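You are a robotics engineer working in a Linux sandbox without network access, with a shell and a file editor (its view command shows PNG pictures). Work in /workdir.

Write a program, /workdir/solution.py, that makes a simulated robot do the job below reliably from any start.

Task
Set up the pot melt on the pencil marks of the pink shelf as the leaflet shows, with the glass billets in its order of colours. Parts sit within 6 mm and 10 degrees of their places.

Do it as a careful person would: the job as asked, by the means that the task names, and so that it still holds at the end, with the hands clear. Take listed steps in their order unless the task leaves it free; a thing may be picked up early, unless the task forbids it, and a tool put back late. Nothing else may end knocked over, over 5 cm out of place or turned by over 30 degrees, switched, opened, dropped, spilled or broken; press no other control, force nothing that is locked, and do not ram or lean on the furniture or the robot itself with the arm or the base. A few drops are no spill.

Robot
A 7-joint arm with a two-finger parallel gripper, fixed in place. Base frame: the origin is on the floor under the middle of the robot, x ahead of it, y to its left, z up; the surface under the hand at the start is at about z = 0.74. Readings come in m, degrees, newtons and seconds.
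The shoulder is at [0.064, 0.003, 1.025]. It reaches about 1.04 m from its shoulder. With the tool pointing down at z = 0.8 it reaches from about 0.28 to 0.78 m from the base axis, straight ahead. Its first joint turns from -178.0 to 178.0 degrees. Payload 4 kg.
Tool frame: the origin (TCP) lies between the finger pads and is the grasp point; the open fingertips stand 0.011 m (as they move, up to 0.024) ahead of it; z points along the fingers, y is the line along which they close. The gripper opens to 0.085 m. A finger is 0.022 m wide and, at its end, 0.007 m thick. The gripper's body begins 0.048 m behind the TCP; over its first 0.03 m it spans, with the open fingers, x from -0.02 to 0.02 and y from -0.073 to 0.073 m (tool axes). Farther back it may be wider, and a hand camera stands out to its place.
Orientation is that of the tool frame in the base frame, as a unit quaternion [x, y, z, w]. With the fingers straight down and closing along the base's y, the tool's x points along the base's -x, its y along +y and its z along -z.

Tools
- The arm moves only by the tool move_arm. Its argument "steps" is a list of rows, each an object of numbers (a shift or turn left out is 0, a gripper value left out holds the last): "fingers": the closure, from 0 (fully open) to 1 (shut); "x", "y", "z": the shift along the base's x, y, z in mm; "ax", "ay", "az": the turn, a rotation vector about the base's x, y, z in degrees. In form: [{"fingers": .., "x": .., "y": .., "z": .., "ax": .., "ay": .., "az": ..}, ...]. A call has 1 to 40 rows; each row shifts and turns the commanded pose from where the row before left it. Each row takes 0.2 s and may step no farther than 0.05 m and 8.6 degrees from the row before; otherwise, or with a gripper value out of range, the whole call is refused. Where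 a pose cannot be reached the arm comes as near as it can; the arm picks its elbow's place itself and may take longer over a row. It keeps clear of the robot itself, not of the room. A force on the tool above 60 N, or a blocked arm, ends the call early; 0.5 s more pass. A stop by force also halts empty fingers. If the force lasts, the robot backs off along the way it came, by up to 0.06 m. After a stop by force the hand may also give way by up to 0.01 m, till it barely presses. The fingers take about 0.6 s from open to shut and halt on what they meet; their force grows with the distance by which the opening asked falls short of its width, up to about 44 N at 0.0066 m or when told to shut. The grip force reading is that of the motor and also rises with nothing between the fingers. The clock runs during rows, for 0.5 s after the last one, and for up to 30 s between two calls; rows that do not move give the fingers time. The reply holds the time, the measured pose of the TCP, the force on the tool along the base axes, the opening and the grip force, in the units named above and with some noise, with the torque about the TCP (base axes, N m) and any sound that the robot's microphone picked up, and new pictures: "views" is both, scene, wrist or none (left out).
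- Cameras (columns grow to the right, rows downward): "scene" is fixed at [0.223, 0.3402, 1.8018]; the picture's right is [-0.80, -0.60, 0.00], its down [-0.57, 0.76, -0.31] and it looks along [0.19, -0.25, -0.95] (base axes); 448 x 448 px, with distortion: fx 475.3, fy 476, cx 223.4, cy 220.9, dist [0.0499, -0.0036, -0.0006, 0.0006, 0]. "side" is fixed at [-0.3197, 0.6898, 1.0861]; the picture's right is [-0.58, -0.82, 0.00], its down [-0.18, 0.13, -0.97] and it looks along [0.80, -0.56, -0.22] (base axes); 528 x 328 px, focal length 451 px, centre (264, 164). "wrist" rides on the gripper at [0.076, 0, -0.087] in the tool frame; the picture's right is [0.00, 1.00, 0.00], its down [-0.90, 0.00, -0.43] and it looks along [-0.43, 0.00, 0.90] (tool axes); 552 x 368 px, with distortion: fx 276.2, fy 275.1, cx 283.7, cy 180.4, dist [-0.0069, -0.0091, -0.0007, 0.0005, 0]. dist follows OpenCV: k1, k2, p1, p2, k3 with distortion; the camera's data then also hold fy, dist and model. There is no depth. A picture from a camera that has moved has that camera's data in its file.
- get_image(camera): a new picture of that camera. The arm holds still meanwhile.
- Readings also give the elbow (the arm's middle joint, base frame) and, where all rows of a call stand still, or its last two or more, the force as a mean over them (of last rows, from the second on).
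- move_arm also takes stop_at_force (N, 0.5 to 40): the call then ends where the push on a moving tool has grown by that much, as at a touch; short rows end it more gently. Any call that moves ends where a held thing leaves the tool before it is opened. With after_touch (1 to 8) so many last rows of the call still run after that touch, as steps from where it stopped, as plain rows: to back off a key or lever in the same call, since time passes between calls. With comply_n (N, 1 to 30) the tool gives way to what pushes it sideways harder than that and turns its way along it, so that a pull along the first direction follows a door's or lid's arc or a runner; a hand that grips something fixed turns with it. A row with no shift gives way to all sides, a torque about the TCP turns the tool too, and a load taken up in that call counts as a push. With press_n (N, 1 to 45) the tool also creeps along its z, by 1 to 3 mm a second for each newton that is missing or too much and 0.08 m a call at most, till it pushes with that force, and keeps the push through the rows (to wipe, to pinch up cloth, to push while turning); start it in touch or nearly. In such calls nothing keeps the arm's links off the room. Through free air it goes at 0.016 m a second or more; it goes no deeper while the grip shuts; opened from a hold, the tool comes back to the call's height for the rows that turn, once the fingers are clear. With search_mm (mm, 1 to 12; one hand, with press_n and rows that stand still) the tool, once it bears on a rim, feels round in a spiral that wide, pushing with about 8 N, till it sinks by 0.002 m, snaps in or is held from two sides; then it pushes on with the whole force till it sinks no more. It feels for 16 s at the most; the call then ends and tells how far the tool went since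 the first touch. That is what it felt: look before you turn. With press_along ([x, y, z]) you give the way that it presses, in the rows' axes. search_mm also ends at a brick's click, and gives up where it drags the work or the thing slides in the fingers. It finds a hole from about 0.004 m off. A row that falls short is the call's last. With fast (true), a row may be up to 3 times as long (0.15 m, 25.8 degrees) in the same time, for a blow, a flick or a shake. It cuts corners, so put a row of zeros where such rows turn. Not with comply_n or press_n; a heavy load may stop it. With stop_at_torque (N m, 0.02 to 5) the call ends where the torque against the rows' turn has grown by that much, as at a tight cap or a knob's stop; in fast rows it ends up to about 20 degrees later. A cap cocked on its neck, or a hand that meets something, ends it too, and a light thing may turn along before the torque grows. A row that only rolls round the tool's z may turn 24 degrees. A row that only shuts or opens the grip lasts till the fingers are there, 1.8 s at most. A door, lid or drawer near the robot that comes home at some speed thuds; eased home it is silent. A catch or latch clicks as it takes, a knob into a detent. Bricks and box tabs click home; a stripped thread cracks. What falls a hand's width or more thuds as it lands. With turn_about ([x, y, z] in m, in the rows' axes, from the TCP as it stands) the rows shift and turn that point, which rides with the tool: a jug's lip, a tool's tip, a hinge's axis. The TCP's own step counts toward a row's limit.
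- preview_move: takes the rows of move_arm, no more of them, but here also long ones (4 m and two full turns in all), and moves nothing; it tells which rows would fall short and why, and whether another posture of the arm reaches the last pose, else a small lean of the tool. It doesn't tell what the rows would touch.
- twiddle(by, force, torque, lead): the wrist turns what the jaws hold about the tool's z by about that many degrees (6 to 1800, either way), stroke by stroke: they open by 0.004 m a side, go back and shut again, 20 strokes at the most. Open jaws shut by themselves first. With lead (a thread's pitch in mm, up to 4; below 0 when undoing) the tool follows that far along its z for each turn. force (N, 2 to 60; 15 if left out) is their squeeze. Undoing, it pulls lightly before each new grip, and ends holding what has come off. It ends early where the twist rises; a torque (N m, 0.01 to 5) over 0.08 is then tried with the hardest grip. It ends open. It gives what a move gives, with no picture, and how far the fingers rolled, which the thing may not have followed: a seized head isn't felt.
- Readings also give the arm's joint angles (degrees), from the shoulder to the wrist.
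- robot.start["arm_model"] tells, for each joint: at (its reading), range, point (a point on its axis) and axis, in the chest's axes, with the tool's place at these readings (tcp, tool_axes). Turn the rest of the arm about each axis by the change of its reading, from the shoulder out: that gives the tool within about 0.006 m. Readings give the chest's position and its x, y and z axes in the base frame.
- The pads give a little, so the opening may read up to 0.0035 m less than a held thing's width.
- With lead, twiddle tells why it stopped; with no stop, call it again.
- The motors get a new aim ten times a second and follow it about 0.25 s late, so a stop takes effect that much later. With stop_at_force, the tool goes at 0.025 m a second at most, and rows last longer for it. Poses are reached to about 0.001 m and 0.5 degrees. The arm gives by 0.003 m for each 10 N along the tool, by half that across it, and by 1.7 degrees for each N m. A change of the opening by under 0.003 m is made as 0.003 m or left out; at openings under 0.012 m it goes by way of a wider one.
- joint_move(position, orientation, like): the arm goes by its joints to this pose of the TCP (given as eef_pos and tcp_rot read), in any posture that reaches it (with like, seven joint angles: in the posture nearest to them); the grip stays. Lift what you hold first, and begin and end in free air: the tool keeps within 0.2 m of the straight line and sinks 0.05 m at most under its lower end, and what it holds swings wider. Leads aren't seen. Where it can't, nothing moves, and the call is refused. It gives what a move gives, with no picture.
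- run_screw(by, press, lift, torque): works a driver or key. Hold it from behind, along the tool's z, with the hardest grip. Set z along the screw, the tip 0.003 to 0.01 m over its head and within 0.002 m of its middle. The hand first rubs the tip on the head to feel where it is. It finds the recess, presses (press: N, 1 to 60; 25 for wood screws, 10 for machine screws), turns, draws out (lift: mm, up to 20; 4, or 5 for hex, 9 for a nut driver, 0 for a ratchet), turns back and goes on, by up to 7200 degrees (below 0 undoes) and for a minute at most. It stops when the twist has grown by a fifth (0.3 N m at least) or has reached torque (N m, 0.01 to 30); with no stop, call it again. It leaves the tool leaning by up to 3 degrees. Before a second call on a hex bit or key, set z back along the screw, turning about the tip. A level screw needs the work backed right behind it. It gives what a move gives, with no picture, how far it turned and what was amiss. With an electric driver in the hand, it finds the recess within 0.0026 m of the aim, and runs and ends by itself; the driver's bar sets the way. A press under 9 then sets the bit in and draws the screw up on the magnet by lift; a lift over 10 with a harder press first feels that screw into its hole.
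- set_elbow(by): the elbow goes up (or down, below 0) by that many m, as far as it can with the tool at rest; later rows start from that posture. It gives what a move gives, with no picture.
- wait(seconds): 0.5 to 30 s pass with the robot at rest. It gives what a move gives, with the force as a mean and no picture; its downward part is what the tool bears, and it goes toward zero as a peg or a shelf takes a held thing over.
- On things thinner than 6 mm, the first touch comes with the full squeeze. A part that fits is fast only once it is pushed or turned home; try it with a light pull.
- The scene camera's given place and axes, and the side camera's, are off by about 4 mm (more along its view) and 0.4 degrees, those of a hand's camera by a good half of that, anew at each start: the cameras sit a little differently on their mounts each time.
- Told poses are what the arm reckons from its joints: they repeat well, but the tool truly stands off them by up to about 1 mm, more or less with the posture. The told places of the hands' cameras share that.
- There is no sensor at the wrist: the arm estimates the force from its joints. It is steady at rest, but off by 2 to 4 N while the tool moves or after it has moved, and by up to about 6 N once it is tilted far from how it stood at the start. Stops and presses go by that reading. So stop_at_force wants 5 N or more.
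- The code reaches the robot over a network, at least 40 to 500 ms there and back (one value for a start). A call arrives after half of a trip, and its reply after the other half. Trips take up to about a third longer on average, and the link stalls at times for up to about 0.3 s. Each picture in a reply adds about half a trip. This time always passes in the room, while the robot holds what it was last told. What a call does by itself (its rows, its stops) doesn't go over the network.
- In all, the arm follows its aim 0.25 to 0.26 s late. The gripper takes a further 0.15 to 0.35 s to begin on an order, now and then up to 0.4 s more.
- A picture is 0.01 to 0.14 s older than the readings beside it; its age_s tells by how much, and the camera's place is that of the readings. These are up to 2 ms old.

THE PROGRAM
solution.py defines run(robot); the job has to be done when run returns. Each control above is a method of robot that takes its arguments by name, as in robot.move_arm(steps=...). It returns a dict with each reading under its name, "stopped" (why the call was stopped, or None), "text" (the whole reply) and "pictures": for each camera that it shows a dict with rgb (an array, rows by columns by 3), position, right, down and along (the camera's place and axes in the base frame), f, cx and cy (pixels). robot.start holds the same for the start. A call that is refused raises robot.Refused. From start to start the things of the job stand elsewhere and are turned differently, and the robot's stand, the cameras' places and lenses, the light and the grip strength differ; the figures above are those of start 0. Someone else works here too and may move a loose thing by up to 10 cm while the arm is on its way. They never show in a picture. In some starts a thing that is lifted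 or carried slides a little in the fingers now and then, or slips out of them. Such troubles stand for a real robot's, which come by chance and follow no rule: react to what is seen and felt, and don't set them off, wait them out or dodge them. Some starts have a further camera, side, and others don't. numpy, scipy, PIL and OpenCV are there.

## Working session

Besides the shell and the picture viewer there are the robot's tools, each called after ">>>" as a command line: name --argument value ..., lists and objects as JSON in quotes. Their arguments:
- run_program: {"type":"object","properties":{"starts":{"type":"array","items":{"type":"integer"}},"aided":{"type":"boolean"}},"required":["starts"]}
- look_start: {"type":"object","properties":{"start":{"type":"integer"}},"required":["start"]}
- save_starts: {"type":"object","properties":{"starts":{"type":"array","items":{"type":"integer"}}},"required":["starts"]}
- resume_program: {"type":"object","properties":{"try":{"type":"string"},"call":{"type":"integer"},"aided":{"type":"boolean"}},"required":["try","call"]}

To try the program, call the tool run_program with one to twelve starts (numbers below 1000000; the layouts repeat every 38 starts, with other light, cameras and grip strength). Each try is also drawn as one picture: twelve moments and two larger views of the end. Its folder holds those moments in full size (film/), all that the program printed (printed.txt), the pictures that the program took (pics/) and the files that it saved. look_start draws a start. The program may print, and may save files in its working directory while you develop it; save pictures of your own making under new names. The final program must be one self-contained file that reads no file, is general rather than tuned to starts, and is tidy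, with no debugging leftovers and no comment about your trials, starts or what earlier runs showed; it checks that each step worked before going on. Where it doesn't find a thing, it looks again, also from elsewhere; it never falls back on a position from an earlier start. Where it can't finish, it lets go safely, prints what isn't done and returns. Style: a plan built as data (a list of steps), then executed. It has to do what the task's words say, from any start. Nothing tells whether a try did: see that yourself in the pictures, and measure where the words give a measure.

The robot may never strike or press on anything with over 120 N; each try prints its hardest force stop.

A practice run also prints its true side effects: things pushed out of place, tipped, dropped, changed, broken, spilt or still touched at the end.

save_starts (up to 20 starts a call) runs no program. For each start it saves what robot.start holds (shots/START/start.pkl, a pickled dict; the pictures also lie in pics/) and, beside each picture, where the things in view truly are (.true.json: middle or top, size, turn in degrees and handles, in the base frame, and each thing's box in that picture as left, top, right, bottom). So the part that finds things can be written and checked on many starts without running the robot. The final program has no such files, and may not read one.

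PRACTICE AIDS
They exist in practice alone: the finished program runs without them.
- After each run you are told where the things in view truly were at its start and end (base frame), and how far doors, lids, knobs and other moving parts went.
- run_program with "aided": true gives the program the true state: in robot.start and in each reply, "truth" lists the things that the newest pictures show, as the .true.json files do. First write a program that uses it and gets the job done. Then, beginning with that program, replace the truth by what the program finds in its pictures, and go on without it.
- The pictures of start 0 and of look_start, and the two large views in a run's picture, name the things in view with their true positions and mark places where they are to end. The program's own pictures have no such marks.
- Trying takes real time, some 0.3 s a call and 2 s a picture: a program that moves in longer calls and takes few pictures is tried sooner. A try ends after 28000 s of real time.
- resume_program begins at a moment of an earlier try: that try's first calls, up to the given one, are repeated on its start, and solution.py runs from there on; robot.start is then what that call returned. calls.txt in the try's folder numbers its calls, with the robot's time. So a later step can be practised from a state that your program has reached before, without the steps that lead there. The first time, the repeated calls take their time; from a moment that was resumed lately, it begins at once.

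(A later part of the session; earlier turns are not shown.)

```bash
cd /workdir; cat src/a_model.py src/b_fit.py
```

```text
"""Set up a pot melt on the pencil marks of the pink shelf, as its leaflet shows.

The parts are found by fitting their known shapes to pictures from the wrist camera.
The job is a list of steps (build_plan); Job.execute works through it, and looks at
each part again after it has been set down. Lengths are in m, angles in radians.
"""
import contextlib
import itertools
from dataclasses import dataclass
from functools import lru_cache, partial

import cv2
import numpy as np
from scipy.optimize import linear_sum_assignment
from scipy.spatial.transform import Rotation

TABLE_Z = 0.74
STAND_RADIUS, WORK_RADIUS = 0.2, 1.1
BODY_AXIS = np.array([-0.05, 0.0])   # the robot's body lies within STAND_RADIUS of this
UP = np.array([0.0, 0.0, 1.0])
DEG = np.pi / 180


class Setback(Exception):
    """An action did not work out; the job looks again and retries."""


# ---------------------------------------------------------------- the parts and the plan

@dataclass(frozen=True)
class Shape:
    name: str
    size: tuple
    colour: str
    count: int = 1
    grip_depth: float = 0.0   # how far below its top the fingertips go
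    wall: float = 0.0         # wall thickness of a ring; 0 for a box
    wells: tuple = ()         # places of the square wells along its x

    @property
    def half(self):
        return np.array(self.size) / 2


WELL_WIDTH, WELL_DEPTH = 0.021, 0.023
MARK_RADIUS, MARK_WIDTH = 0.066, 0.029
MARKS = [(x, y) for y in (-0.078, 0.078) for x in (-0.060, 0.060)]
LEAFLET_LEAN = 30 * DEG
PLAN_VIEW, PLAN_SCALE = (0.101, -0.115, 0.005), 0.3   # the leaflet's picture "from above"
INK_TINTS = {"teal": (-0.85, 0.0), "white": (0.0, 0.0), "red": (0.9, 0.0), "yellow": (0.2, 0.9)}

SHELF = Shape("shelf", (0.230, 0.230, 0.014), "pink")
LEAFLET = Shape("leaflet", (0.421, 0.321, 0.010), "white")
RING = Shape("steel ring", (0.130, 0.130, 0.025), "steel", 1, 0.020, wall=0.003)
LINER = Shape("fibre liner", (0.122, 0.122, 0.038), "white", 1, 0.0105, wall=0.004)
PROP = Shape("prop", (0.025, 0.025, 0.050), "tan", 4, 0.028)
BAR = Shape("bridge bar", (0.020, 0.185, 0.012), "tan", 2, 0.010)
CRUCIBLE = Shape("crucible", (0.148, 0.038, 0.030), "clay", 1, 0.023,
                 wells=(-0.042, -0.014, 0.014, 0.042))
BILLETS = {colour: Shape(colour + " billet", (0.018, 0.018, 0.048), colour, 1, 0.019)
           for colour in INK_TINTS}
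LARGE, SMALL = [CRUCIBLE, BAR, LINER, RING], [PROP, *BILLETS.values()]
PARTS = LARGE + SMALL


@dataclass(eq=False)
class Thing:
    shape: Shape
    pose: np.ndarray


@dataclass(eq=False)
class Step:
    label: str
    shape: Shape
    place: tuple              # middle of its underside, from the middle of the shelf's top
    socket: "Step" = None     # the step whose part it goes into
    part: Thing = None        # the thing that has been set there

    def is_open(self):
        return not self.socket or bool(self.socket.part)


def build_plan(colours):
    """The leaflet's steps; colours are the billets' from left to right."""
    ring = Step("ring on the circle", RING, (0, 0, 0))
    plan = [ring, Step("liner in the ring", LINER, (0, 0, 0), ring)]
    plan += [Step(f"prop on square {n}", PROP, (x, y, 0)) for n, (x, y) in enumerate(MARKS, 1)]
    level = PROP.size[2]
    plan += [Step(f"bar {n} on its props", BAR, (x, 0, level))
             for n, (x, _) in enumerate(MARKS[:2], 1)]
    level += BAR.size[2]
    crucible = Step("crucible across the bars", CRUCIBLE, (0, 0, level))
    level += CRUCIBLE.size[2] - WELL_DEPTH
    wells = list(zip(colours, CRUCIBLE.wells))
    return plan + [crucible] + [
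        Step(f"{colour} billet in its well", BILLETS[colour], (x, 0, level), crucible)
        for colour, x in reversed(wells)]


# ---------------------------------------------------------------- geometry

def turn(vector):
    return Rotation.from_rotvec(vector).as_matrix()


def turn_vector(matrix):
    return Rotation.from_matrix(matrix[:3, :3]).as_rotvec()


def frame(position=(0, 0, 0), axes=np.eye(3)):
    pose = np.eye(4)
    pose[:3, :3], pose[:3, 3] = axes, position
    return pose


TURN_OVER = frame(axes=np.diag([1.0, -1.0, -1.0]))


def moved(pose, shift):
    return frame(pose[:3, 3] + shift, pose[:3, :3])


def apply(pose, points):
    return points @ pose[:3, :3].T + pose[:3, 3]


def local(pose, points):
    return (points - pose[:3, 3]) @ pose[:3, :3]


def unit(vectors):
    return vectors / np.maximum(np.linalg.norm(vectors, axis=-1, keepdims=True), 1e-12)


def apart(a, b):
    """Distance and angle between two poses."""
    cosine = (np.trace(a[:3, :3].T @ b[:3, :3]) - 1) / 2
    return np.linalg.norm(a[:3, 3] - b[:3, 3]), np.arccos(np.clip(cosine, -1, 1))


@lru_cache(None)
def symmetries(shape):
    """The turns that leave a shape looking the same."""
    if shape.wall:
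        return [frame(axes=turn(UP * a * DEG)) @ flip for a in range(0, 360, 10) for flip in (frame(), TURN_OVER)]
    turns = np.rint(Rotation.create_group("O").as_matrix())
    return [frame(axes=r) for r in turns
            if np.allclose(np.abs(r) @ shape.half, shape.half) and (r[2, 2] > 0 or not shape.wells)]


def misfit(shape, pose, goal):
    """Distance and angle between two poses of a shape, but for its symmetries."""
    return min((apart(pose @ s, goal) for s in symmetries(shape)), key=lambda m: m[1])


@lru_cache(None)
def stances(shape):
    """The turns from upright to the ways in which a shape can rest; a long box's last is on its end."""
    if shape in SMALL:
        return [np.eye(3), turn((np.pi / 2, 0, 0))]
    if shape in (BAR, CRUCIBLE):
        along_y = turn(UP * np.pi / 2 * (shape.size[0] > shape.size[1]))
        return [np.eye(3), turn((0, np.pi / 2, 0)) @ along_y, turn((np.pi / 2, 0, 0)) @ along_y]
    return [np.eye(3)]


def is_upright(thing):
    return any((thing.pose @ s)[2, 2] > 0.5 for s in symmetries(thing.shape))


def is_on_end(thing):
    return not thing.shape.wall and abs(thing.pose[2, np.argmax(thing.shape.size)]) > 0.7


def half_height(shape, pose):
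    if shape.wall:
        return shape.half[0] * np.hypot(*pose[2, :2]) + shape.half[2] * abs(pose[2, 2])
    return np.abs(pose[2, :3]) @ shape.half


def box_distance(excess):
    return np.linalg.norm(np.maximum(excess, 0), axis=-1) + np.minimum(excess.max(axis=-1), 0)


def distance(thing, points):
    """Signed distance of points from a thing's surface."""
    shape, p = thing.shape, local(thing.pose, points)
    if shape is LEAFLET:   # with the stand behind the board
        return box_distance(np.abs(p + (0, 0, 0.1)) - shape.half - (0, 0, 0.1))
    if shape.wall:
        radial = np.abs(np.hypot(p[..., 0], p[..., 1]) - shape.half[0] + shape.wall / 2)
        return box_distance(np.stack([radial - shape.wall / 2, np.abs(p[..., 2]) - shape.half[2]], -1))
    result = box_distance(np.abs(p) - shape.half)
    for x in shape.wells:
        well = np.abs(p - (x, 0, shape.half[2])) - (WELL_WIDTH / 2, WELL_WIDTH / 2, WELL_DEPTH)
        result = np.maximum(result, -box_distance(well))
    return result


def clearance(points, things, limit=0.05):
    """The least distance from the points to any of the things, up to the limit."""
    low, high = points.min(axis=0), points.max(axis=0)
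    for thing in things:
        centre = thing.pose[:3, 3]
        extent = np.abs(thing.pose[:3, :3]) @ thing.shape.half + limit
        if thing.shape is LEAFLET:
            extent = extent + (0.15, 0.15, 0)
        if np.all(centre + extent > low) and np.all(centre - extent < high):
            near = points[np.all(np.abs(points - centre) < extent, axis=1)]
            if len(near):
                limit = min(limit, distance(thing, near).min())
                if limit <= 0:
                    break
    return limit


def box_surface(low, high, spacing):
    ticks = [np.linspace(a, b, int(np.ceil((b - a) / spacing)) + 1) for a, b in zip(low, high)]
    points = np.stack(np.meshgrid(*ticks), -1).reshape(-1, 3)
    return points[np.any(np.isclose(points, low) | np.isclose(points, high), axis=1)]


def circle(count):
    angles = np.arange(count) * 2 * np.pi / count
    return np.stack([np.cos(angles), np.sin(angles), np.zeros(count)], -1)


@lru_cache(None)
def surface(shape):
    if shape.wall:
        return np.concatenate([circle(48) * shape.half[0] + UP * z * shape.half[2] for z in (-1, 0, 1)])
    return box_surface(-shape.half, shape.half, 0.01)


# ---------------------------------------------------------------- the hand

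FULL_GAP = 0.085
PAD_HALF_WIDTH = 0.011


def tip_reach(gap):
    """How far the fingertips stand ahead of the TCP; they swing on links."""
    return np.sqrt(0.0567 ** 2 - (gap / 2 - 0.0052) ** 2) - 0.0326


def finger_boxes(gap):
    """Pads, finger backs and links as boxes (low, high corner) in the tool frame."""
    y, z = gap / 2, tip_reach(gap)
    one = [((-PAD_HALF_WIDTH, y, z - 0.038), (PAD_HALF_WIDTH, y + 0.007, z)),
           ((-0.009, y + 0.007, z - 0.040), (0.009, y + 0.0135, z - 0.005)),
           ((-0.014, y + 0.001, z - 0.058), (0.014, y + 0.022, z - 0.038)),
           ((-0.012, y + 0.020, z - 0.062), (0.012, y + 0.036, z - 0.042)),
           ((-0.020, min(y, 0.012), -0.048), (0.020, max(y + 0.030, 0.056), z - 0.056))]
    return one + [((lo[0], -hi[1], lo[2]), (hi[0], -lo[1], hi[2])) for lo, hi in one]


def link_corners(gap):
    """Corners round the outer link of the finger on the tool's +y side."""
    y, z = gap / 2, tip_reach(gap)
    return np.array([(x, *yz) for x in (-0.014, 0.014) for yz in (
        (y + 0.020, z - 0.041), (y + 0.034, z - 0.042), (0.072, -0.068), (0.060, -0.080), (0.030, -0.060))])


HAND_BOXES = [((-0.020, -0.073, -0.100), (0.020, 0.073, -0.048)),    # body with the knuckles
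              ((-0.054, -0.020, -0.124), (-0.020, 0.020, -0.084)),   # plug
              ((0.040, -0.046, -0.165), (0.100, 0.046, -0.084)),     # camera
              ((-0.044, -0.044, -0.355), (0.044, 0.044, -0.100))]    # wrist


@lru_cache(None)
def hand_points(gap):
    return np.concatenate([box_surface(lo, hi, 0.007) for lo, hi in finger_boxes(gap)]
                          + [box_surface(lo, hi, 0.02) for lo, hi in HAND_BOXES])


# ---------------------------------------------------------------- fitting shapes to pictures

class View:
    """A picture from the wrist camera; mount corrects the camera's told pose."""

    def __init__(self, picture, tool, gap, mount):
        axes = np.stack([picture[key] for key in ("right", "down", "along")], 1)
        self.told = frame(picture["position"], Rotation.from_matrix(axes).as_matrix())
        self.pose = self.told @ mount
        self.focal = np.array([picture["f"], picture.get("fy", picture["f"])])
        self.centre = np.array([picture["cx"], picture["cy"]])
        self.dist = np.array(picture.get("dist", np.zeros(5)), float)
        self.image = cv2.GaussianBlur(picture["rgb"].astype(np.float32), (0, 0), 0.7)
        self.size = np.array(self.image.shape[1::-1])
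        self.grain = np.median(np.linalg.norm(self.image[:, 1:] - self.image[:, :-1], axis=2)) / np.sqrt(3)
        self.tool, self.gap = tool, gap
        hand = np.zeros(self.image.shape[:2], np.uint8)
        for low, high in finger_boxes(gap):
            self.paint(hand, apply(tool, box_surface(low, high, 1.0)))
        for side in (1, -1):
            self.paint(hand, apply(tool, link_corners(gap) * (1, side, 1)))
        self.hand = cv2.dilate(hand, np.ones((5, 5), np.uint8))

    @property
    def eye(self):
        return self.pose[:3, 3]

    def through_lens(self, slopes):
        x, y = slopes[..., 0], slopes[..., 1]
        k1, k2, p1, p2, k3 = self.dist
        r2 = np.minimum(x * x + y * y, 2)
        radial = 1 + r2 * (k1 + r2 * (k2 + r2 * k3))
        return np.stack([x * radial + 2 * p1 * x * y + p2 * (r2 + 2 * x * x),
                         y * radial + 2 * p2 * x * y + p1 * (r2 + 2 * y * y)], -1) * self.focal + self.centre

    def project(self, points):
        p = local(self.pose, points)
        return self.through_lens(np.clip(p[..., :2] / np.maximum(p[..., 2:], 1e-3), -2, 2))

    def scale(self, point):
        """Pixels for each m at a point."""
        return self.focal[0] / max(local(self.pose, point)[2], 0.05)

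    def on_level(self, pixels, height):
        """Where the rays through the pixels come down to a height."""
        slopes = (pixels - self.centre) / self.focal
        for _ in range(3):
            slopes = slopes + (pixels - self.through_lens(slopes)) / self.focal
        rays = np.c_[slopes, np.ones(len(slopes))] @ self.pose[:3, :3].T
        return self.eye + rays * ((height - self.eye[2]) / np.minimum(rays[:, 2], -0.05))[:, None]

    def inside(self, pixels, border=0):
        return np.all((pixels >= border) & (pixels <= self.size - 1 - border), axis=-1)

    def lookup(self, mask, pixels):
        index = np.clip(np.rint(pixels).astype(int), 0, self.size - 1)
        return mask[index[..., 1], index[..., 0]]

    def sample(self, pixels):
        """Colours at an array (rows, columns, 2) of pixel positions."""
        return cv2.remap(self.image, pixels.astype(np.float32), None, cv2.INTER_CUBIC,
                         borderMode=cv2.BORDER_REPLICATE)

    def paint(self, mask, points):
        """Fill the outline of the points into a mask."""
        cv2.fillConvexPoly(mask, cv2.convexHull(np.rint(self.project(points)).astype(np.int32)), 1)

    def visible(self, points, things, held=False):
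        """Which points lie in the picture and are hidden neither by the things nor by the hand."""
        pixels = self.project(points)
        clear = self.inside(pixels, 3)
        covered = self.lookup(self.hand, pixels) > 0
        if held:   # between the pads, only what lies in front of the point hides it
            eye, p = local(self.tool, self.eye), local(self.tool, points)
            covered &= np.any([crosses_box(eye, p, np.subtract(low, 0.0015), np.add(high, 0.0015))
                               for low, high in finger_boxes(self.gap)], 0) \
                | (np.abs(p[:, 1]) > self.gap / 2 + 0.004)
        clear &= ~covered
        for thing in things:
            clear[clear] = ~hides(thing, self.eye, points[clear])
        return clear


def crosses_box(eye, points, low, high):
    rays = points - eye
    rays[np.abs(rays) < 1e-9] = 1e-9
    a, b = (low - eye) / rays, (high - eye) / rays
    return np.maximum(np.minimum(a, b).max(axis=1), 0) < np.minimum(np.maximum(a, b).min(axis=1), 1)


def hides(thing, eye, points, skin=2e-4):
    """Whether the thing lies between the eye and each of the points."""
    shape, eye, points = thing.shape, local(thing.pose, eye), local(thing.pose, points)
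    half = shape.half - skin
    if not shape.wall:
        return crosses_box(eye, points, -half, half)
    rays = points - eye
    ends = (np.array([[-half[2]], [half[2]]]) - eye[2]) / np.where(np.abs(rays[:, 2]) < 1e-9, 1e-9, rays[:, 2])
    first, last = np.maximum(ends.min(axis=0), 0), np.minimum(ends.max(axis=0), 1)
    nearest = np.clip(-rays[:, :2] @ eye[:2] / np.maximum((rays[:, :2] ** 2).sum(axis=1), 1e-12), first, last)
    radii = [np.linalg.norm(eye[:2] + rays[:, :2] * t[:, None], axis=1) for t in (nearest, first, last)]
    return (first < last) & (radii[0] < half[0]) & (np.maximum(*radii[1:]) > half[0] - shape.wall + 2 * skin)


def segment(a, b, spacing, inset):
    """Points and directions along a line, kept away from its ends."""
    a, b = np.array(a, float), np.array(b, float)
    length = np.linalg.norm(b - a)
    steps = np.linspace(inset, length - inset, max(int(length / spacing), 2))[:, None]
    return np.hstack([a + steps * (b - a) / length, np.tile((b - a) / length, (len(steps), 1))])


def rectangle(centre, half, spacing, inset=0.003):
    corners = [np.add(centre, (x * half[0], y * half[1], 0)) for x, y in ((-1, -1), (1, -1), (1, 1), (-1, 1))]
    return np.vstack([segment(a, b, spacing, inset) for a, b in zip(corners, corners[1:] + corners[:1])])


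def hoop(radius, height, count):
    points = circle(count)
    return np.hstack([points * radius + UP * height, np.cross(UP, points)])


def box_edges(half, spacing, inset):
    edges = [rectangle(UP * z, half, spacing, inset) for z in (half[2], -half[2])]
    return np.vstack(edges + [segment(half * (x, y, -1), half * (x, y, 1), spacing, min(inset, half[2] / 2))
                              for x in (-1, 1) for y in (-1, 1)])


@lru_cache(None)
def contours(shape):
    """Points on a shape's edges and on its drawn lines: rows of position, direction, is-line."""
    half, lines = shape.half, np.zeros((0, 6))
    if shape is SHELF:
        edges = rectangle(UP * half[2], half, 0.012, 0.008)
        lines = np.vstack([hoop(MARK_RADIUS, half[2], 60)] + [
            rectangle((x, y, half[2]), (MARK_WIDTH / 2,) * 2, 0.006, 0.005) for x, y in MARKS])
    elif shape is LEAFLET:
        edges = np.vstack([rectangle(UP * half[2], half, 0.008, 0.008),
                           rectangle(PLAN_VIEW, SHELF.half * PLAN_SCALE, 0.004)])
    elif shape.wall:
        edges = np.vstack([hoop(half[0] - inward, z, 72)
                           for inward in (0, shape.wall) for z in (half[2], -half[2])])
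    else:
        edges = np.vstack([box_edges(half, 0.003 if max(half) < 0.03 else 0.0045, 0.003)] + [
            rectangle((x, 0, half[2]), (WELL_WIDTH / 2,) * 2, 0.005) for x in shape.wells])
    return np.hstack([np.vstack([edges, lines]), (np.arange(len(edges) + len(lines)) >= len(edges))[:, None]])


@dataclass
class Match:
    """Model points and the edges that the picture shows next to them."""
    points: np.ndarray
    slope: np.ndarray         # pixels across the edge for each m that the point moves
    offset: np.ndarray        # pixels from the point to the edge
    weight: np.ndarray        # 0 where there is no edge
    share: float              # how much of the shape's outline is in sight
    votes: np.ndarray = None  # how much each point counts toward the support

    def rows(self, pivot):
        """Pixels across the edges for shifts along and turns about the pivot's axes."""
        arms = np.cross(self.points - pivot[:3, 3], self.slope)
        return np.hstack([self.slope @ pivot[:3, :3], arms @ pivot[:3, :3]])

    @property
    def support(self):
        on_edge = (self.weight > 0) * np.exp(-(self.offset / 1.2) ** 4)
        return np.average(on_edge, weights=self.votes) if len(on_edge) else 0.0


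def match(view, thing, others, reach, held=False):
    """Look up to reach pixels to either side of each visible model point for its edge."""
    model = contours(thing.shape)
    points, along = apply(thing.pose, model[:, :3]), model[:, 3:6] @ thing.pose[:3, :3].T
    facing = ~hides(thing, view.eye, points)
    keep = facing & view.visible(points, others, held)
    if not keep.any():
        return Match(np.zeros((0, 3)), np.zeros((0, 3)), np.zeros(0), np.zeros(0), 0.0)
    points, along, is_line = points[keep], along[keep], model[keep, 6] > 0
    pixels = view.project(points)
    motion = np.stack([(view.project(points + 1e-4 * axis) - pixels) / 1e-4 for axis in np.eye(3)], -1)
    tangent = unit(np.einsum("nij,nj->ni", motion, along))
    normal = tangent[:, ::-1] * (1, -1)
    steps = np.arange(-2 * reach - 5, 2 * reach + 6) / 2
    line = pixels[:, None] + steps[None, :, None] * normal[:, None]
    profile = sum(view.sample(line + side * tangent[:, None]) for side in (-1.2, 0, 1.2)) / 3
    level = profile.mean(axis=2)
    rise = np.linalg.norm(profile[:, 5:-3] - profile[:, 3:-5], axis=2) / np.sqrt(3)
    dip = (np.minimum(level[:, 8:], level[:, :-8]) + (level[:, 8:] + level[:, :-8]) / 2) / 2 - level[:, 4:-4]
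    strength = (np.where(is_line[:, None], dip / 2, rise) - view.grain) / (level[:, 4:-4] + 25)
    left, mid, right = strength[:, :-2], strength[:, 1:-1], strength[:, 2:]
    steps = steps[5:-5]
    peaks = (mid >= left) & (mid > right) & (mid > 0.009)
    merit = peaks * np.minimum(mid, 0.08) * np.exp(-(steps / reach) ** 2 * 1.5)
    best = merit.argmax(axis=1)
    a, b, c = (values[np.arange(len(best)), best] for values in (left, mid, right))
    offset = steps[best] + np.clip((a - c) / np.minimum(a - 2 * b + c, -1e-9), -1, 1) / 4
    weight = (merit.max(axis=1) > 0) * np.clip(b / 0.06, 0, 1)
    votes = None
    if thing.shape is BAR or held and not thing.shape.wall:   # only its few short edges show a shift along it
        short = np.abs(along @ (view.tool[:3, 1] if held else thing.pose[:3, 0])) > 0.7
        votes = np.where(short, 1 / max(short.sum(), 4), 1 / max((~short).sum(), 1))
    return Match(points, np.einsum("ni,nij->nj", normal, motion), offset, weight, keep.sum() / facing.sum(), votes)


def solve(matches, rows, spread, so_far, width):
    """One robust least-squares step, with a prior of that spread about the first guess."""
    offset = np.concatenate([m.offset for m in matches])
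    weight = np.concatenate([m.weight for m in matches])
    scaled, step = np.vstack(rows) * spread, np.zeros(len(spread))
    pull = so_far / np.maximum(spread, 1e-12)
    for _ in range(4):
        w = weight / (1 + ((offset - scaled @ step) / width) ** 2) ** 2
        step = np.linalg.solve((scaled.T * w) @ scaled + np.eye(len(spread)), (scaled.T * w) @ offset - pull)
    return step * spread


def nudged(pose, pivot, step):
    return pivot @ frame(step[:3], turn(step[3:])) @ np.linalg.inv(pivot) @ pose


# How far a pose may be off: shifts along and turns about three axes.
STILL = np.array([0.0005, 0.0005, 0, 0, 0, 0.005])
FLAT = np.array([0.005, 0.005, 0, 0, 0, 0.2])
FREE = np.array([0.01, 0.01, 0.005, 0.15, 0.15, 0.3])
LEVEL = np.array([0.002, 0.002, 0.002, 0, 0, 0])
HELD_BOX = np.array([0.0003, 0.0003, 0.001, 0.015, 0.01, 0.01])
HELD_RING = np.array([0.002, 0.0007, 0.006, 0.04, 0.1, 0.04])


def fit(views, thing, others, spread=FLAT, reach=4, pivot=None):
    """The pose near the thing's that fits the pictures best, and the share of its edges that they show.

    With a pivot the thing is held, and the spread counts along and about the pivot's axes.
    """
    fitted, so_far, held = Thing(thing.shape, thing.pose), np.zeros(6), pivot is not None
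    for span in (reach, reach, max(reach // 2, 2), 2, 2):
        found = [match(view, fitted, others, span, held) for view in views]
        centre = pivot if held else frame(fitted.pose[:3, 3])
        step = solve(found, [m.rows(centre) for m in found], spread, so_far, span / 2)
        fitted.pose, so_far = nudged(fitted.pose, centre, step), so_far + step
    found = [match(view, fitted, others, 2, held) for view in views]
    return fitted.pose, np.average([m.support for m in found], weights=[m.share + 1e-6 for m in found])


def best_fit(views, shape, guesses, odds, others, spread=FLAT, pivot=None):
    """The best of the fits from several guesses; each guess's odds count toward the choice."""
    fits = [(fit(views, Thing(shape, guess), others, spread, 4, pivot), bonus)
            for guess, bonus in zip(guesses, odds) if bonus > max(odds) - 0.6]
    return max(fits, key=lambda entry: entry[0][1] + entry[1])[0]


def is_turned_over(views, thing, others):
    """Whether the wells show on the face opposite theirs, or fail to show on their own."""
    shown = [sum(len(found.points) * (found.support - 0.4)
                 for found in (match(view, Thing(thing.shape, pose), others, 2) for view in views))
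             for pose in (thing.pose, thing.pose @ TURN_OVER)]
    return shown[1] > shown[0] + 8


def fit_resting(views, thing, others):
    """Fit a thing as it stands; a large one may also turn out to lean on its neighbour."""
    shape = thing.shape
    shifts = (0, 0.005, -0.005, 0.01, -0.01) if shape is BAR and not is_on_end(thing) else (0,)
    guesses = [thing.pose @ frame((0, y, 0)) for y in shifts]
    pose, support = best_fit(views, shape, guesses, [-0.1 * bool(y) for y in shifts], others)
    if shape.wells and is_turned_over(views, Thing(shape, pose), others):
        pose, support = fit(views, Thing(shape, pose @ TURN_OVER), others)
    if support < 0.55 and shape in LARGE and clearance(apply(pose, surface(shape)) + UP * 0.003, others) < 0:
        leaning, better = fit(views, Thing(shape, pose), others, FREE, 6)
        if better > max(support + 0.15, 0.6):
            return leaning, better
    return pose, support


def calibrate(views, shelf, others):
    """Fit the hand camera's mount and the shelf's pose to views of the shelf from several places."""
    mount, so_far = np.eye(4), np.zeros(12)
    spread = np.r_[4 * FLAT, 0.004, 0.004, 0.007, [0.01] * 3]
    shelf.pose[2, 3] = TABLE_Z + SHELF.half[2]
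    for span in (9, 9, 5, 3, 2, 2):
        found = [match(view, shelf, others, span) for view in views]
        centre = frame(shelf.pose[:3, 3])
        rows = [np.hstack([m.rows(centre), -m.rows(view.pose)]) for m, view in zip(found, views)]
        step = solve(found, rows, spread, so_far, span / 2)
        shelf.pose, so_far = nudged(shelf.pose, centre, step[:6]), so_far + step
        mount = mount @ frame(step[6:9], turn(step[9:]))
        for view in views:
            view.pose = view.told @ mount
    return mount, np.average([m.support for m in found], weights=[m.share + 1e-6 for m in found])
```

```bash
cd /workdir; cat src/b_find.py src/b_scene.py
```

```text
# ---------------------------------------------------------------- finding things by their colours

def tints(view):
    """How reddish and how yellowish each pixel is."""
    log = np.log(cv2.GaussianBlur(view.image, (0, 0), 0.8) + 4)
    return log[..., :2] - log[..., 1:]


def table_tint(views):
    """The tint of the slate-grey table, which is the bluest of the large surfaces."""
    values = np.vstack([tints(view)[view.hand == 0] for view in views])
    warmth = values.sum(axis=1)
    return np.median(values[warmth < np.percentile(warmth, 35)], axis=0)


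def colour_masks(view, table):
    red, yellow = np.moveaxis(tints(view) - table, -1, 0)
    level = np.log(view.image.mean(axis=2) + 4)
    lit = level > np.median(level[view.hand == 0]) - 0.9
    return {"table": (red + yellow < 0.055) & (red > -0.1),
            "teal": red < -0.2,
            "red": (red > 0.35) & (yellow < 0.38 * red),
            "clay": (red > 0.3) & (yellow > 0.38 * red) & (yellow < 1.3 * red),
            "yellow": (yellow > 0.55) & (yellow > 2.5 * red),
            "tan": (red > 0.06) & (yellow > np.maximum(0.17, 1.15 * red)) & (yellow < 0.48),
            "pink": (red > 0.09) & (red < 0.25) & (yellow < red),
            "white": (red > -0.01) & (red < 0.09) & (red + yellow > 0.055) & (yellow < 0.17) & lit,
            "rim": cv2.morphologyEx(level, cv2.MORPH_TOPHAT, np.ones((9, 9), np.uint8)) > 0.08}


def reach_of(mask):
    """For each pixel, how far it lies outside the mask."""
    return cv2.distanceTransform((~mask).astype(np.uint8), cv2.DIST_L2, 3)


def outlines(mask):
    return cv2.findContours(mask.astype(np.uint8), cv2.RETR_EXTERNAL, cv2.CHAIN_APPROX_NONE)[0]


def filled(like, polygons):
    mask = np.zeros(like.shape, np.uint8)
    for polygon in polygons:
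        cv2.fillPoly(mask, [polygon], 1)
    return mask > 0


@lru_cache(None)
def pieces(shape):
    """Convex pieces that make up a shape; of the shelf only the sides, as things may be on its top."""
    corners = box_surface(-shape.half, shape.half, 1.0)
    if shape is SHELF:
        return [corners[corners[:, axis] * side > 0] for axis in (0, 1) for side in (1, -1)]
    if shape is LEAFLET:   # with its foot
        foot = np.array([(x, -0.06, -0.17) for x in (-0.21, 0.21)])
        return [np.vstack([box_surface(-shape.half, shape.half, 0.05), foot])]
    if shape.wall:
        wall = np.stack([circle(24) * (shape.half[0] - inward) + UP * z * shape.half[2]
                         for inward in (0, shape.wall) for z in (1, -1)], 1)
        return [np.vstack([wall[k - 1], wall[k]]) for k in range(len(wall))]
    return [corners]


def covered(view, things):
    """The pixels that the hand or one of the things takes up."""
    mask = np.zeros_like(view.hand)
    for thing in things:
        for piece in pieces(thing.shape):
            points = apply(thing.pose, piece)
            ahead = points[local(view.pose, points)[:, 2] > 0.02]
            if len(ahead):
                view.paint(mask, ahead)
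    return (reach_of(mask > 0) < 3) | (view.hand > 0)


def overlaps(view, shape, poses, others, table):
    """For each pose, how well a box in front of the other things would cover a patch of its colour."""
    mask = colour_masks(view, table)[shape.colour]
    alike = covered(view, [thing for thing in others if thing.shape.colour == shape.colour])
    votes = np.where(mask, ~alike, -1 * (view.hand == 0))
    areas = [np.zeros_like(view.hand) for _ in poses]
    for area, pose in zip(areas, poses):
        view.paint(area, apply(pose, pieces(shape)[0]))
    return np.array([votes[area > 0].sum() for area in areas]) / max(areas[0].sum(), 1)


@lru_cache(None)
def attitudes(shape):
    """For each stance of a box, the headings to try."""
    result = []
    for stance in stances(shape):
        a, b, _ = np.abs(stance) @ shape.size
        headings = range(0, 180, 6) if max(a, b) > 0.1 else range(0, 90 if np.isclose(a, b) else 180, 15)
        result.append([turn(UP * heading * DEG) @ stance for heading in headings])
    return result


@lru_cache(None)
def edge_points(shape):
    """Five points on each edge of a box."""
    return box_edges(np.ones(3), 0.39, 0.1)[:, :3] * shape.half


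class Evidence:
    """The pixels of a shape's colour in a view that the hand and the known things do not account for."""

    def __init__(self, view, shape, known):
        self.view, self.shape, self.known = view, shape, known
        self.mask = view.masks["rim" if shape.wall else shape.colour] & ~known
        if shape is SHELF:   # what stands on it cuts into its patch
            solid = reach_of(reach_of(~self.mask) > 1.5) < 2
            self.mask = filled(solid, [cv2.convexHull(outline) for outline in outlines(solid)])
        self.depth = reach_of(~self.mask)
        self.shortfall = np.maximum(reach_of(self.mask | known) - 1, 0)
        ground = view.masks["table"] | view.masks["pink"] | known
        self.surplus = self.depth if shape.wall else np.maximum(np.maximum(self.depth - 3, reach_of(ground) - 8), 0)

    def misses(self, axes, centres, slack):
        """For each centre, how far the shape's inside is off its colour and its outline off the
        patch's border: two arrays of 0 to 1, with NaN for points out of sight."""
        view, shape, middle = self.view, self.shape, centres.mean(axis=0)
        if shape.wall:
            rim, radius = circle(40), shape.half[0] - shape.wall / 2
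            inner, *outer = (rim * (radius + d) + UP * shape.half[2] for d in (0, -0.007, 0.007))
            outer = np.vstack(outer)
        else:
            edges, eye, core = edge_points(shape), (view.eye - middle) @ axes, shape.half - 2e-4
            on_outline = ~crosses_box(eye, 2 * edges - eye, -core, core)
            outer = edges[on_outline] if on_outline.any() else edges
            inner = np.vstack([outer, 0.7 * outer[::2]])
        for points, excess in ((inner, self.shortfall), (outer, self.surplus)):
            pixels = view.project(centres[:, None] + points @ axes.T)
            miss = np.minimum(view.lookup(excess, pixels) / (1.5 + slack * view.scale(middle)), 1)
            yield np.where(view.lookup(self.known, pixels) | ~view.inside(pixels), np.nan, miss)

    def fill(self, pose):
        """1 if what is in sight of the shape at this pose is just a patch of its colour."""
        return 1 - sum(np.nansum(miss) / max(np.isfinite(miss).sum(), 1)
                       for miss in self.misses(pose[:3, :3], pose[None, :3, 3], 0.0))

    def best(self, turns, centres, slack):
        scores = np.array([1 - sum(np.nan_to_num(miss, nan=0.3).mean(axis=1)
                                   for miss in self.misses(axes, centres, slack)) for axes in turns])
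        i, j = np.unravel_index(scores.argmax(), scores.shape)
        return scores[i, j], frame(centres[j], turns[i])

    def guesses(self, shelf):
        """Things of the shape that would account for a patch of the colour."""
        shape, grid = self.shape, np.array([(x, y, 0) for x in (0, -1, 1) for y in (0, -1, 1)])
        length = min(max(shape.size), 0.04 if shape.wall else 0.2)
        places = self.ring_places if shape.wall else self.board_places if shape is LEAFLET else self.box_places
        for turns, centres in places(shelf):
            score, pose = self.best(turns, centres, length / 12) if len(centres) else (0, None)
            if score < 0.25:
                continue
            for size in () if shape is LEAFLET else (1, 1, 0.5, 0.5, 0.25, 0.25, 0.12):
                turns = [turn(UP * a * size * DEG) @ pose[:3, :3] for a in ((0,) if shape.wall else (0, -4, 4))]
                heading = turn(UP * np.arctan2(pose[1, 0], pose[0, 0]))
                steps = (grid * size * (0.0025 if shape.wall else shape.half / 8)) @ heading.T
                score, pose = self.best(turns, pose[:3, 3] + steps, size * length / 16)
            if score > 0.35:
                yield Thing(shape, pose)
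                if shape is SHELF:   # its marks, unlike its outline, do not repeat at a quarter turn
                    yield Thing(shape, pose @ frame(axes=turn(UP * np.pi / 2)))

    def resting(self, pixels, height, shelf):
        """The points seen at the pixels that are so high above the table or the shelf."""
        points = self.view.on_level(pixels, TABLE_Z + height)
        if shelf:
            raised = self.view.on_level(pixels, TABLE_Z + SHELF.size[2] + height)
            on_shelf = np.abs(local(shelf.pose, raised)[:, :2]).max(axis=1) < SHELF.half[0]
            points[on_shelf] = raised[on_shelf]
        reach = np.hypot(points[:, 0], points[:, 1])
        return points[(reach > STAND_RADIUS) & (reach < WORK_RADIUS)]

    def ring_places(self, shelf):
        """The middles of the circles that most of the pixels lie on."""
        shape, pixels, cell = self.shape, np.argwhere(self.mask)[:, ::-1], 0.005
        rim = self.view.on_level(pixels[::1 + len(pixels) // 6000], TABLE_Z + shape.size[2])
        middles = (rim[:, None, :2] + circle(72)[:, :2] * (shape.half[0] - shape.wall / 2)).reshape(-1, 2)
        ticks = np.arange(-WORK_RADIUS, WORK_RADIUS, cell)
        votes = np.histogram2d(*middles.T, [ticks - cell / 2] * 2)[0]
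        votes = cv2.GaussianBlur(votes, (0, 0), 0.7) - cv2.GaussianBlur(votes, (0, 0), 3)
        for _ in range(4):
            i, j = np.unravel_index(votes.argmax(), votes.shape)
            votes[max(i - 6, 0):i + 7, max(j - 6, 0):j + 7] = 0
            middle = self.view.project(np.array([[ticks[i], ticks[j], TABLE_Z + shape.size[2]]]))
            yield [np.eye(3)], self.resting(middle, shape.size[2], shelf) - UP * shape.half[2]

    def box_places(self, shelf):
        """For each patch of about the right width, places well inside it."""
        labels = cv2.connectedComponents((self.depth > 2).astype(np.uint8))[1]
        for label in np.flatnonzero(np.bincount(labels.ravel())[1:] > 20) + 1:
            pixels = np.argwhere(labels == label)[:, ::-1]
            width = sorted(self.shape.size)[1] * self.view.scale(self.view.on_level(pixels, TABLE_Z).mean(axis=0))
            depth = self.view.lookup(self.depth, pixels) / width
            on_grid = np.all(pixels % max(int(width / 7), 2) == 0, axis=1)
            pixels = pixels[on_grid & (depth > min(0.6 * depth.max(), 0.4))]
            for turns in attitudes(self.shape) if 0.3 < depth.max() < 1.7 else ():
                height = half_height(self.shape, frame(axes=turns[0]))
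                yield turns, self.resting(pixels[::1 + len(pixels) // 250], height, shelf)

    def board_places(self, _):
        """Each long side of a patch, taken as the leaflet's lower edge with one of its two corners."""
        for outline in outlines(reach_of(reach_of(~filled(self.mask, outlines(self.mask))) > 4) <= 4):
            corners = self.view.on_level(cv2.approxPolyDP(outline, 3, True)[:, 0], TABLE_Z + 0.005)
            for a, b in zip(corners, np.roll(corners, -1, axis=0)):
                if 0.1 < np.linalg.norm(b - a) < 0.6 and np.cross(a - self.view.eye, a - b)[2] > 0:
                    along = unit(b - a)
                    axes = np.stack([along, np.cross(UP, along), UP], 1) @ turn((np.pi / 2 - LEAFLET_LEAN, 0, 0))
                    for corner, side in ((a, 1), (b, -1)):
                        yield [axes], (corner + axes @ (LEAFLET.half * (side, 1, -1)))[None]


def merit(thing, evidence, others):
    """How well a thing bears out in all the views that should show it; above 0 is well."""
    total = 0.0
    for seen in evidence:
        found = match(seen.view, thing, others, 2)
        if found.share > 0.25:
            total += found.share * (found.support + seen.fill(thing.pose) - 1.4)
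    return total


def search(views, shapes, things):
    """Further things of the shapes that the views may show, with their merits, best first."""
    shelf = next((t for t in things if t.shape is SHELF), None)
    known, found = [covered(view, things) for view in views], []
    for shape in shapes:
        evidence = [Evidence(view, shape, hidden) for view, hidden in zip(views, known)]
        spread = 4 * (FLAT + LEVEL if shape is SHELF else FLAT)   # the shelf is sought before the mount is known
        for seen in evidence:
            for thing in seen.guesses(shelf):
                thing.pose, _ = fit([seen.view], thing, things, spread, 4 if shape in PARTS else 8)
                thing.pose, _ = fit_resting(views, thing, things)
                found.append((merit(thing, evidence, things), thing))
    return sorted(found, key=lambda entry: -entry[0])


def read_colours(view, leaflet):
    """The billets' colours from left to right in the leaflet's picture from above, or None."""
    paper = [(-1.3 * PLAN_SCALE * SHELF.half[0], 0, 0)]
    spots = np.array([(x * PLAN_SCALE, 0, 0) for x in CRUCIBLE.wells] + paper) + PLAN_VIEW
    pixels = view.project(apply(leaflet.pose, spots))
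    seen = view.lookup(tints(view), pixels)
    errors = np.linalg.norm((seen[:-1] - seen[-1])[:, None] - list(INK_TINTS.values()), axis=2)
    wells, inks = linear_sum_assignment(errors)
    return [list(INK_TINTS)[ink] for ink in inks] if errors[wells, inks].max() < 0.4 else None


def landings(thing, others):
    """Poses that a falling thing may end in: on top of the others, or leaning with its low end on the ground."""
    leans = (90,) if thing.shape in SMALL else (10, 20) if thing.shape.wall else (10, 20, 32, 45)
    tilts = [np.zeros(3)] + [axis * lean * DEG for lean in leans for axis in circle(8) @ thing.pose[:3, :3].T]
    shifts = [np.zeros(3), *circle(6) * 0.011, *circle(12) * 0.022]
    for tilt, shift in itertools.product(tilts, shifts):
        pose = frame(thing.pose[:3, 3] + shift + UP * 0.05, turn(tilt) @ thing.pose[:3, :3])
        for ground in (others, [other for other in others if other.shape is SHELF]):
            for _ in range(8):
                points = apply(pose, surface(thing.shape))
                gap = min(clearance(points, ground) - 0.002, points[:, 2].min() - TABLE_Z)
                pose = moved(pose, -UP * max(gap, 0))
            yield pose


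class Scene:
    """The things on the table, kept up to date from the pictures."""

    def __init__(self):
        self.things = []
        self.lost = []        # the things that have gone missing, as they were last seen
        self.table = None     # its tint

    def all(self, shape):
        return [thing for thing in self.things if thing.shape is shape]

    def others(self, thing):
        return [other for other in self.things if other is not thing]

    def missing(self):
        return [shape for shape in (SHELF, LEAFLET, *PARTS) if len(self.all(shape)) < shape.count]

    def add(self, thing):
        self.things.append(thing)
        self.lost = [lost for lost in self.lost if lost.shape in self.missing()]

    def lose(self, thing):
        self.things.remove(thing)
        self.lost.append(thing)

    def track(self, views, thing, share=0.5):
        """Refit a thing of which the views should show that share; it is lost if they do not bear it out."""
        others = self.others(thing)
        views = [view for view in views if match(view, thing, others, 2).share > share]
        if views:
            pose, support = fit_resting(views, thing, others)
            if support < 0.5:
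                self.lose(thing)
            else:
                thing.pose = pose

    def in_hand(self, view, thing, hold):
        """The pose of a held thing in the tool frame; it may have slid along the fingers, and swung."""
        shape, others = thing.shape, self.others(thing)
        swings = (0,) if shape.wall else (0, 9, -9, 18, -18, 27, -27)
        slips = list(itertools.product(swings, np.arange(0, shape.grip_depth, 0.003)))
        guesses = [view.tool @ frame(hold[:3, 3] + (0, 0, slide), turn((0, swing * DEG, 0)) @ hold[:3, :3])
                   for swing, slide in slips]
        odds = np.array([-0.28 if swing else -0.1 if slide else 0.0 for swing, slide in slips])
        if not shape.wall:
            odds += overlaps(view, shape, guesses, others, self.table)
        pinch = view.tool @ frame((0, 0, tip_reach(view.gap) - shape.grip_depth / 2))
        pose, support = best_fit([view], shape, guesses, odds, others, HELD_RING if shape.wall else HELD_BOX, pinch)
        return np.linalg.inv(view.tool) @ pose if support > 0.4 else hold

    def confirm(self, views, thing):
        """Lose the shelf or the leaflet if the views no longer show it where it was."""
        pose, size = thing.pose, thing.shape.half[0]
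        self.track(views, thing, 0.4)
        off, angle = apart(pose, thing.pose)
        thing.pose = pose
        if views and all(off + angle * size > size / 35 + 2 / view.scale(pose[:3, 3]) for view in views):
            self.lose(thing)

    def find_fallen(self, views, lost):
        """Seek a lost thing on top of or leaning on the others, below where it was last seen."""
        shape, chance = lost.shape, np.random.default_rng(0)
        guesses = [lost.pose] + [pose for pose in landings(lost, self.things) if self.has_room(Thing(shape, pose))]
        for _ in range(4):
            odds = np.zeros(len(guesses))
            for view in () if shape.wall else views:
                odds += 3 / len(views) * overlaps(view, shape, guesses, self.things, self.table)
            pose, support = best_fit(views, shape, guesses, odds, self.things, FREE)
            guesses = [pose] + [nudged(pose, frame(pose[:3, 3]), chance.normal(0, FREE / 2)) for _ in range(60)]
        thing = Thing(shape, pose)
        if support > 0.75 and self.has_room(thing) \
                and any(match(view, thing, self.things, 2).share > 0.5 for view in views):
            self.add(thing)

    def has_room(self, thing):
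        """Whether a thing could be where it seems to be, with the known things about."""
        return clearance(apply(thing.pose, surface(thing.shape)), self.things) > -0.005 \
            and all(apart(thing.pose, t.pose)[0] > 0.012 for t in self.things if t.shape is not SHELF)

    def in_the_open(self, view, thing):
        """Whether most of a thing lies in a part of the picture that nothing else accounts for."""
        pixels = view.project(apply(thing.pose, surface(thing.shape)))
        taken = covered(view, self.things) | (reach_of(view.hand > 0) < 9)
        share = np.mean(view.inside(pixels) & ~view.lookup(taken, pixels))
        return share > (0.7 if thing.shape in PARTS else 0.2)

    def discover(self, views, groups=([SHELF], [LEAFLET], LARGE, SMALL)):
        """Search the views for what is missing, the large things first."""
        for group in groups:
            shapes = [shape for shape in group if shape in self.missing()]
            for view in views if shapes else ():
                view.masks = colour_masks(view, self.table)
            for value, thing in search(views, shapes, self.things) if shapes else ():
                if value > 0.15 and thing.shape in self.missing() and self.has_room(thing) \
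                        and any(self.in_the_open(view, thing) for view in views):
                    self.add(thing)
            if SHELF in self.missing():
                break
```

```bash
cd /workdir; cat src/c_arm.py
```

```text
# ---------------------------------------------------------------- the arm

TOOL_DOWN = np.diag([1.0, -1.0, -1.0])
RELEASE = 0.008           # how much the fingers open to let go


class Arm:
    """Moves the tool to poses, and knows which of them the elbow-up posture reaches."""

    def __init__(self, robot):
        self.robot, self.reading = robot, robot.start
        model = robot.start["arm_model"]
        points = np.array(model["point"])
        self.shoulder = np.r_[points[0, :2], points[1, 2]] + robot.start["chest position"]
        self.upper = np.linalg.norm(points[3] - points[1])
        self.fore = np.linalg.norm(points[5] - points[3])
        self.hand = np.linalg.norm(model["tcp"] - points[5])
        self.missed = []      # poses that it turned out not to reach

    @property
    def pose(self):
        return frame(self.reading["eef_pos"], Rotation.from_quat(self.reading["tcp_rot"]).as_matrix())

    @property
    def gap(self):
        return self.reading["finger_gap"]

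    def joints(self, pose):
        """Joint angles (2, 4, 5, 6 and 7) for a tool pose, or None out of reach."""
        offset = pose[:3, 3] - self.hand * pose[:3, 2] - self.shoulder
        length, a, b = np.linalg.norm(offset), self.upper, self.fore
        if not a - b < length < a + b:
            return None
        outward = unit(offset * (1, 1, 0))
        lift = np.arccos(offset[2] / length) - np.arccos((a * a + length ** 2 - b * b) / (2 * a * length))
        elbow = np.arccos((length ** 2 - a * a - b * b) / (2 * a * b))
        forearm = outward * np.sin(lift + elbow) + UP * np.cos(lift + elbow)
        below = outward * np.cos(lift + elbow) - UP * np.sin(lift + elbow)
        x, y, z = pose[:3, :3].T
        return np.array([lift, elbow, np.arctan2(z @ np.cross(UP, outward), z @ below),
                         np.arccos(np.clip(z @ forearm, -1, 1)), np.arctan2(forearm @ y, forearm @ x)])

    def strain(self, pose):
        """0 for an easy pose, 1 at the end of what the joints should be asked for."""
        joints = self.joints(pose)
        if joints is None or any(np.all(np.less(apart(pose, other), (0.13, 20 * DEG))) for other in self.missed):
            return np.inf
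        _, elbow, swivel, bend, roll = joints / DEG
        return max(0.0, (35 - elbow) / 21, (elbow - 130) / 11, (abs(swivel) - 60) / 30,
                   (25 - bend) / 13, (bend - 98) / 14, (abs(roll) - 100) / 55)

    def within_reach(self, pose):
        """The pose, shifted toward or away from the shoulder if the elbow needs that."""
        offset = pose[:3, 3] - self.hand * pose[:3, 2] - self.shoulder
        spans = [np.sqrt(max(self.upper ** 2 + self.fore ** 2 - offset[2] ** 2
                             + 2 * self.upper * self.fore * np.cos(elbow * DEG), 0)) for elbow in (139, 17)]
        radius = np.hypot(*offset[:2])
        return moved(pose, unit(offset * (1, 1, 0)) * (np.clip(radius, *spans) - radius))

    def polar(self, pose):
        """A pose as bearing, radius, height, lean (outward, sideways) and roll."""
        offset = pose[:3, 3] - self.shoulder
        bearing = np.arctan2(offset[1], offset[0])
        axes = turn(-UP * bearing) @ pose[:3, :3]
        lean = unit(axes[:2, 2]) * np.arccos(np.clip(-axes[2, 2], -1, 1))
        x = turn((-lean[1], lean[0], 0)) @ axes[:, 0]
        return np.array([bearing, np.hypot(*offset[:2]), pose[2, 3], *lean, np.arctan2(x[1], x[0])])

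    def from_polar(self, bearing, radius, height, outward=0.0, sideways=0.0, roll=0.0):
        about = turn(UP * bearing)
        return frame(self.shoulder * (1, 1, 0) + about @ (radius, 0, height),
                     about @ turn((sideways, -outward, 0)) @ turn(UP * roll) @ TOOL_DOWN)

    def route(self, goal, height, radius):
        """Poses that rise to a height, swing round inside a radius and come down at the goal."""
        ends = [self.polar(self.pose), self.polar(goal)]
        raised = [np.r_[e[:2], max(e[2], height), e[3:]] for e in ends]
        inside = [np.r_[e[0], min(e[1], radius), e[2:]] for e in raised]
        corners = [ends[0], raised[0], inside[0], inside[1], raised[1], ends[1]]
        poses = []
        for a, b in zip(corners, corners[1:]):
            change = np.abs(b - a) / (0.04 / max(a[1], b[1]), 0.04, 0.04, 0.13, 0.13, 0.13)
            count = int(np.ceil(np.linalg.norm(change) - 1e-6))
            poses += [self.within_reach(self.from_polar(*(a + (b - a) * (k + 1) / count))) for k in range(count)]
        return poses[:-1] + [goal]

    def rows(self, poses, stride):
        rows, last = [], self.pose
        for pose in poses:
            shift, angles = pose[:3, 3] - last[:3, 3], turn_vector(pose @ np.linalg.inv(last)) / DEG
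            count = int(np.ceil(max(np.linalg.norm(shift) / stride, np.linalg.norm(angles) / 8.4, 1e-6)))
            values = np.r_[shift * 1000, angles] / count
            rows += [dict(zip(("x", "y", "z", "ax", "ay", "az"), map(float, values)))] * count
            last = pose
        return rows

    def call(self, control, **arguments):
        try:
            self.reading = control(**arguments)
        except self.robot.Refused as refusal:
            raise Setback(f"the robot refused a move: {refusal}") from refusal

    def send(self, rows, **options):
        """Run the rows; False if they were stopped."""
        for first in range(0, len(rows), 40):
            self.call(self.robot.move_arm, steps=rows[first:first + 40], **options)
            if self.reading["stopped"]:
                return False
        return True

    def follow(self, poses, gap=None):
        rows = self.rows(poses, 0.049)
        if gap is not None:
            rows[0] = dict(rows[0], fingers=1 - gap / FULL_GAP)
        if not self.send(rows + [{}]):
            raise Setback("the move was stopped: " + self.reading["stopped"])
        off, angle = apart(self.pose, poses[-1])
        if off > 0.008 or angle > 3 * DEG:
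            self.missed.append(poses[-1])
            raise Setback("the arm fell short of its goal")

    def settle(self, goal):
        """Go straight to a pose nearby, and take out what is left over."""
        for _ in range(3):
            off, angle = apart(self.pose, goal)
            if off < 0.0005 and angle < 0.35 * DEG:
                break
            self.follow([goal])

    def feel(self, goal, stride, force=6):
        """Go straight to a pose, but stop at a touch; True if nothing was touched."""
        return self.send(self.rows([goal], stride), stop_at_force=force)

    def grip(self, gap):
        self.send([{"fingers": float(np.clip(1 - gap / FULL_GAP, 0, 1))}])

    def unwind(self, pose):
        """Take the elbow-up posture, high above the table."""
        lift, elbow, _, bend, _ = self.joints(pose) / DEG
        like = [self.polar(pose)[0] / DEG, lift, 0, elbow, 0, bend, 0]
        self.call(self.robot.joint_move, position=pose[:3, 3].tolist(), like=[float(q) for q in like],
                  orientation=Rotation.from_matrix(pose[:3, :3]).as_quat().tolist())

    def picture(self):
        return self.robot.get_image(camera="wrist")["pictures"]["wrist"]


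# ---------------------------------------------------------------- choosing grips

@dataclass
class Grip:
    tool: np.ndarray          # the tool's pose at the part
    hold: np.ndarray          # the part's pose in the tool frame, once the pads have squared it up
    width: float              # of the part between the pads
    skew: float               # the angle between the pads and the part's faces as they close
    cost: float
    gap: float = 0.0          # the opening on the way down


def grip_sites(thing):
    """Places to pinch: (point, closing direction, direction of approach, width, cost)."""
    shape, pose = thing.shape, thing.pose
    if shape.wall:
        for direction in circle(24) @ pose[:3, :3].T:
            point = pose[:3, 3] + direction * (shape.half[0] - shape.wall / 2)
            yield point, direction, unit(direction * direction[2] - UP), shape.wall, 0.0
        return
    length = int(np.argmax(shape.size))
    spare = shape.half[length] - 0.012
    offsets = [0.0] if is_on_end(thing) else spare * np.array([0, 0.25, -0.25, 0.5, -0.5, 0.8, -0.8])
    for axis, across in enumerate(pose[:3, :3].T):
        if shape.size[axis] < 0.06 and abs(across[2]) < 0.7:
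            approaches = [unit(across * across[2] - UP)]
            if shape in LARGE and is_on_end(thing):   # at its middle, from the side
                approaches = [side * np.cross(across, pose[:3, length]) for side in (1, -1)]
            for offset, approach in itertools.product([0.0] if axis == length else offsets, approaches):
                yield pose[:3, 3] + pose[:3, length] * offset, across, approach, shape.size[axis], abs(offset) * 60


def grips(thing):
    """Ways to take a thing, leaning about the closing line (pitch) or a little across it (roll)."""
    shape = thing.shape
    height = half_height(shape, thing.pose)
    pitches, rolls = ((0,), (0,)) if shape.wall else (range(-50, 55, 5), (0, 5, -5, 10, -10))
    for point, across, down, width, cost in grip_sites(thing):
        rise = np.min(shape.half / np.maximum(np.abs(down @ thing.pose[:3, :3]), 1e-6))
        depth = min(shape.grip_depth, 2 * min(rise, height) - 0.002)
        middle = point - down * (rise - depth / 2)
        for sign, pitch, roll in itertools.product((1, -1), pitches, rolls):
            z = turn(across * pitch * DEG) @ down
            square = np.stack([np.cross(sign * across, z), sign * across, z], 1)
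            position = middle + z * (depth / 2 - tip_reach(width))
            corner = depth / 2 * np.cos(pitch * DEG) + PAD_HALF_WIDTH * abs(np.sin(pitch * DEG))
            position -= down * max(corner - depth / 2, 0)
            lean = turn(np.cross(across, down) * roll * DEG)
            lift = UP * (width / 2 + 0.012) * abs(np.sin(roll * DEG)) * (depth > 2 * height - 0.005)
            tool = frame(middle + lean @ (position - middle) + lift, lean @ square)
            hold = np.linalg.inv(frame(position + lift, square)) @ thing.pose
            if tool[2, 2] < -np.cos(52 * DEG):
                yield Grip(tool, hold, width, abs(roll) * DEG, cost + abs(pitch) / 12 + abs(roll) / 2)


def room(points, things, limit=0.015):
    """The least distance from the points to the things, the table and the robot's body, up to the limit."""
    return min(clearance(points, things, limit), points[:, 2].min() - TABLE_Z + 0.004,
               np.linalg.norm(points[:, :2] - BODY_AXIS, axis=1).min() - STAND_RADIUS)


def hand_room(tool, gap, things):
    """The room that the hand has at a pose and on its way down to it."""
    points = apply(tool, hand_points(round(gap, 3)))
    return room(np.vstack([points, points[::3] + UP * 0.03]), things, 0.012)


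def choose_grip(arm, thing, goal, others):
    """The easiest way to take a thing and set it down at a goal: the grip and which of
    the shape's symmetries the thing ends in. None if there is no way."""
    best, best_cost = None, np.inf
    for grip in sorted(grips(thing), key=lambda g: g.cost):
        if grip.cost >= best_cost:
            break
        strain = max(arm.strain(grip.tool), arm.strain(moved(grip.tool, UP * (thing.shape.grip_depth + 0.008))))
        relation, endings = np.linalg.inv(grip.hold), []
        for symmetry in symmetries(thing.shape) if strain <= 1 else ():
            tool = goal @ symmetry @ relation
            lean = np.arccos(np.clip(-tool[2, 2], -1, 1)) / DEG
            end_strain = max(arm.strain(tool), arm.strain(moved(tool, UP * 0.06))) if lean < 73 else np.inf
            if end_strain <= 1:
                endings.append((grip.cost + 2 * (strain + end_strain) + max(lean - 45, 0) / 8, tool, symmetry))
        if not any(cost < best_cost for cost, _, _ in endings):
            continue
        spare, grip.gap = max((min(hand_room(grip.tool, gap, others), (gap - grip.width) / 2), gap)
                              for gap in grip.width + np.array([0.018, 0.012, 0.008, 0.005]))
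        for cost, tool, symmetry in endings if spare >= 0.002 else ():
            cost += max(0, 0.007 - spare) * 600
            end_spare = hand_room(tool, grip.width + RELEASE, others) if cost < best_cost else 0
            cost += max(0, 0.005 - end_spare) * 800
            if end_spare >= 0.001 and cost < best_cost:
                best, best_cost = (grip, symmetry), cost
    return best
```

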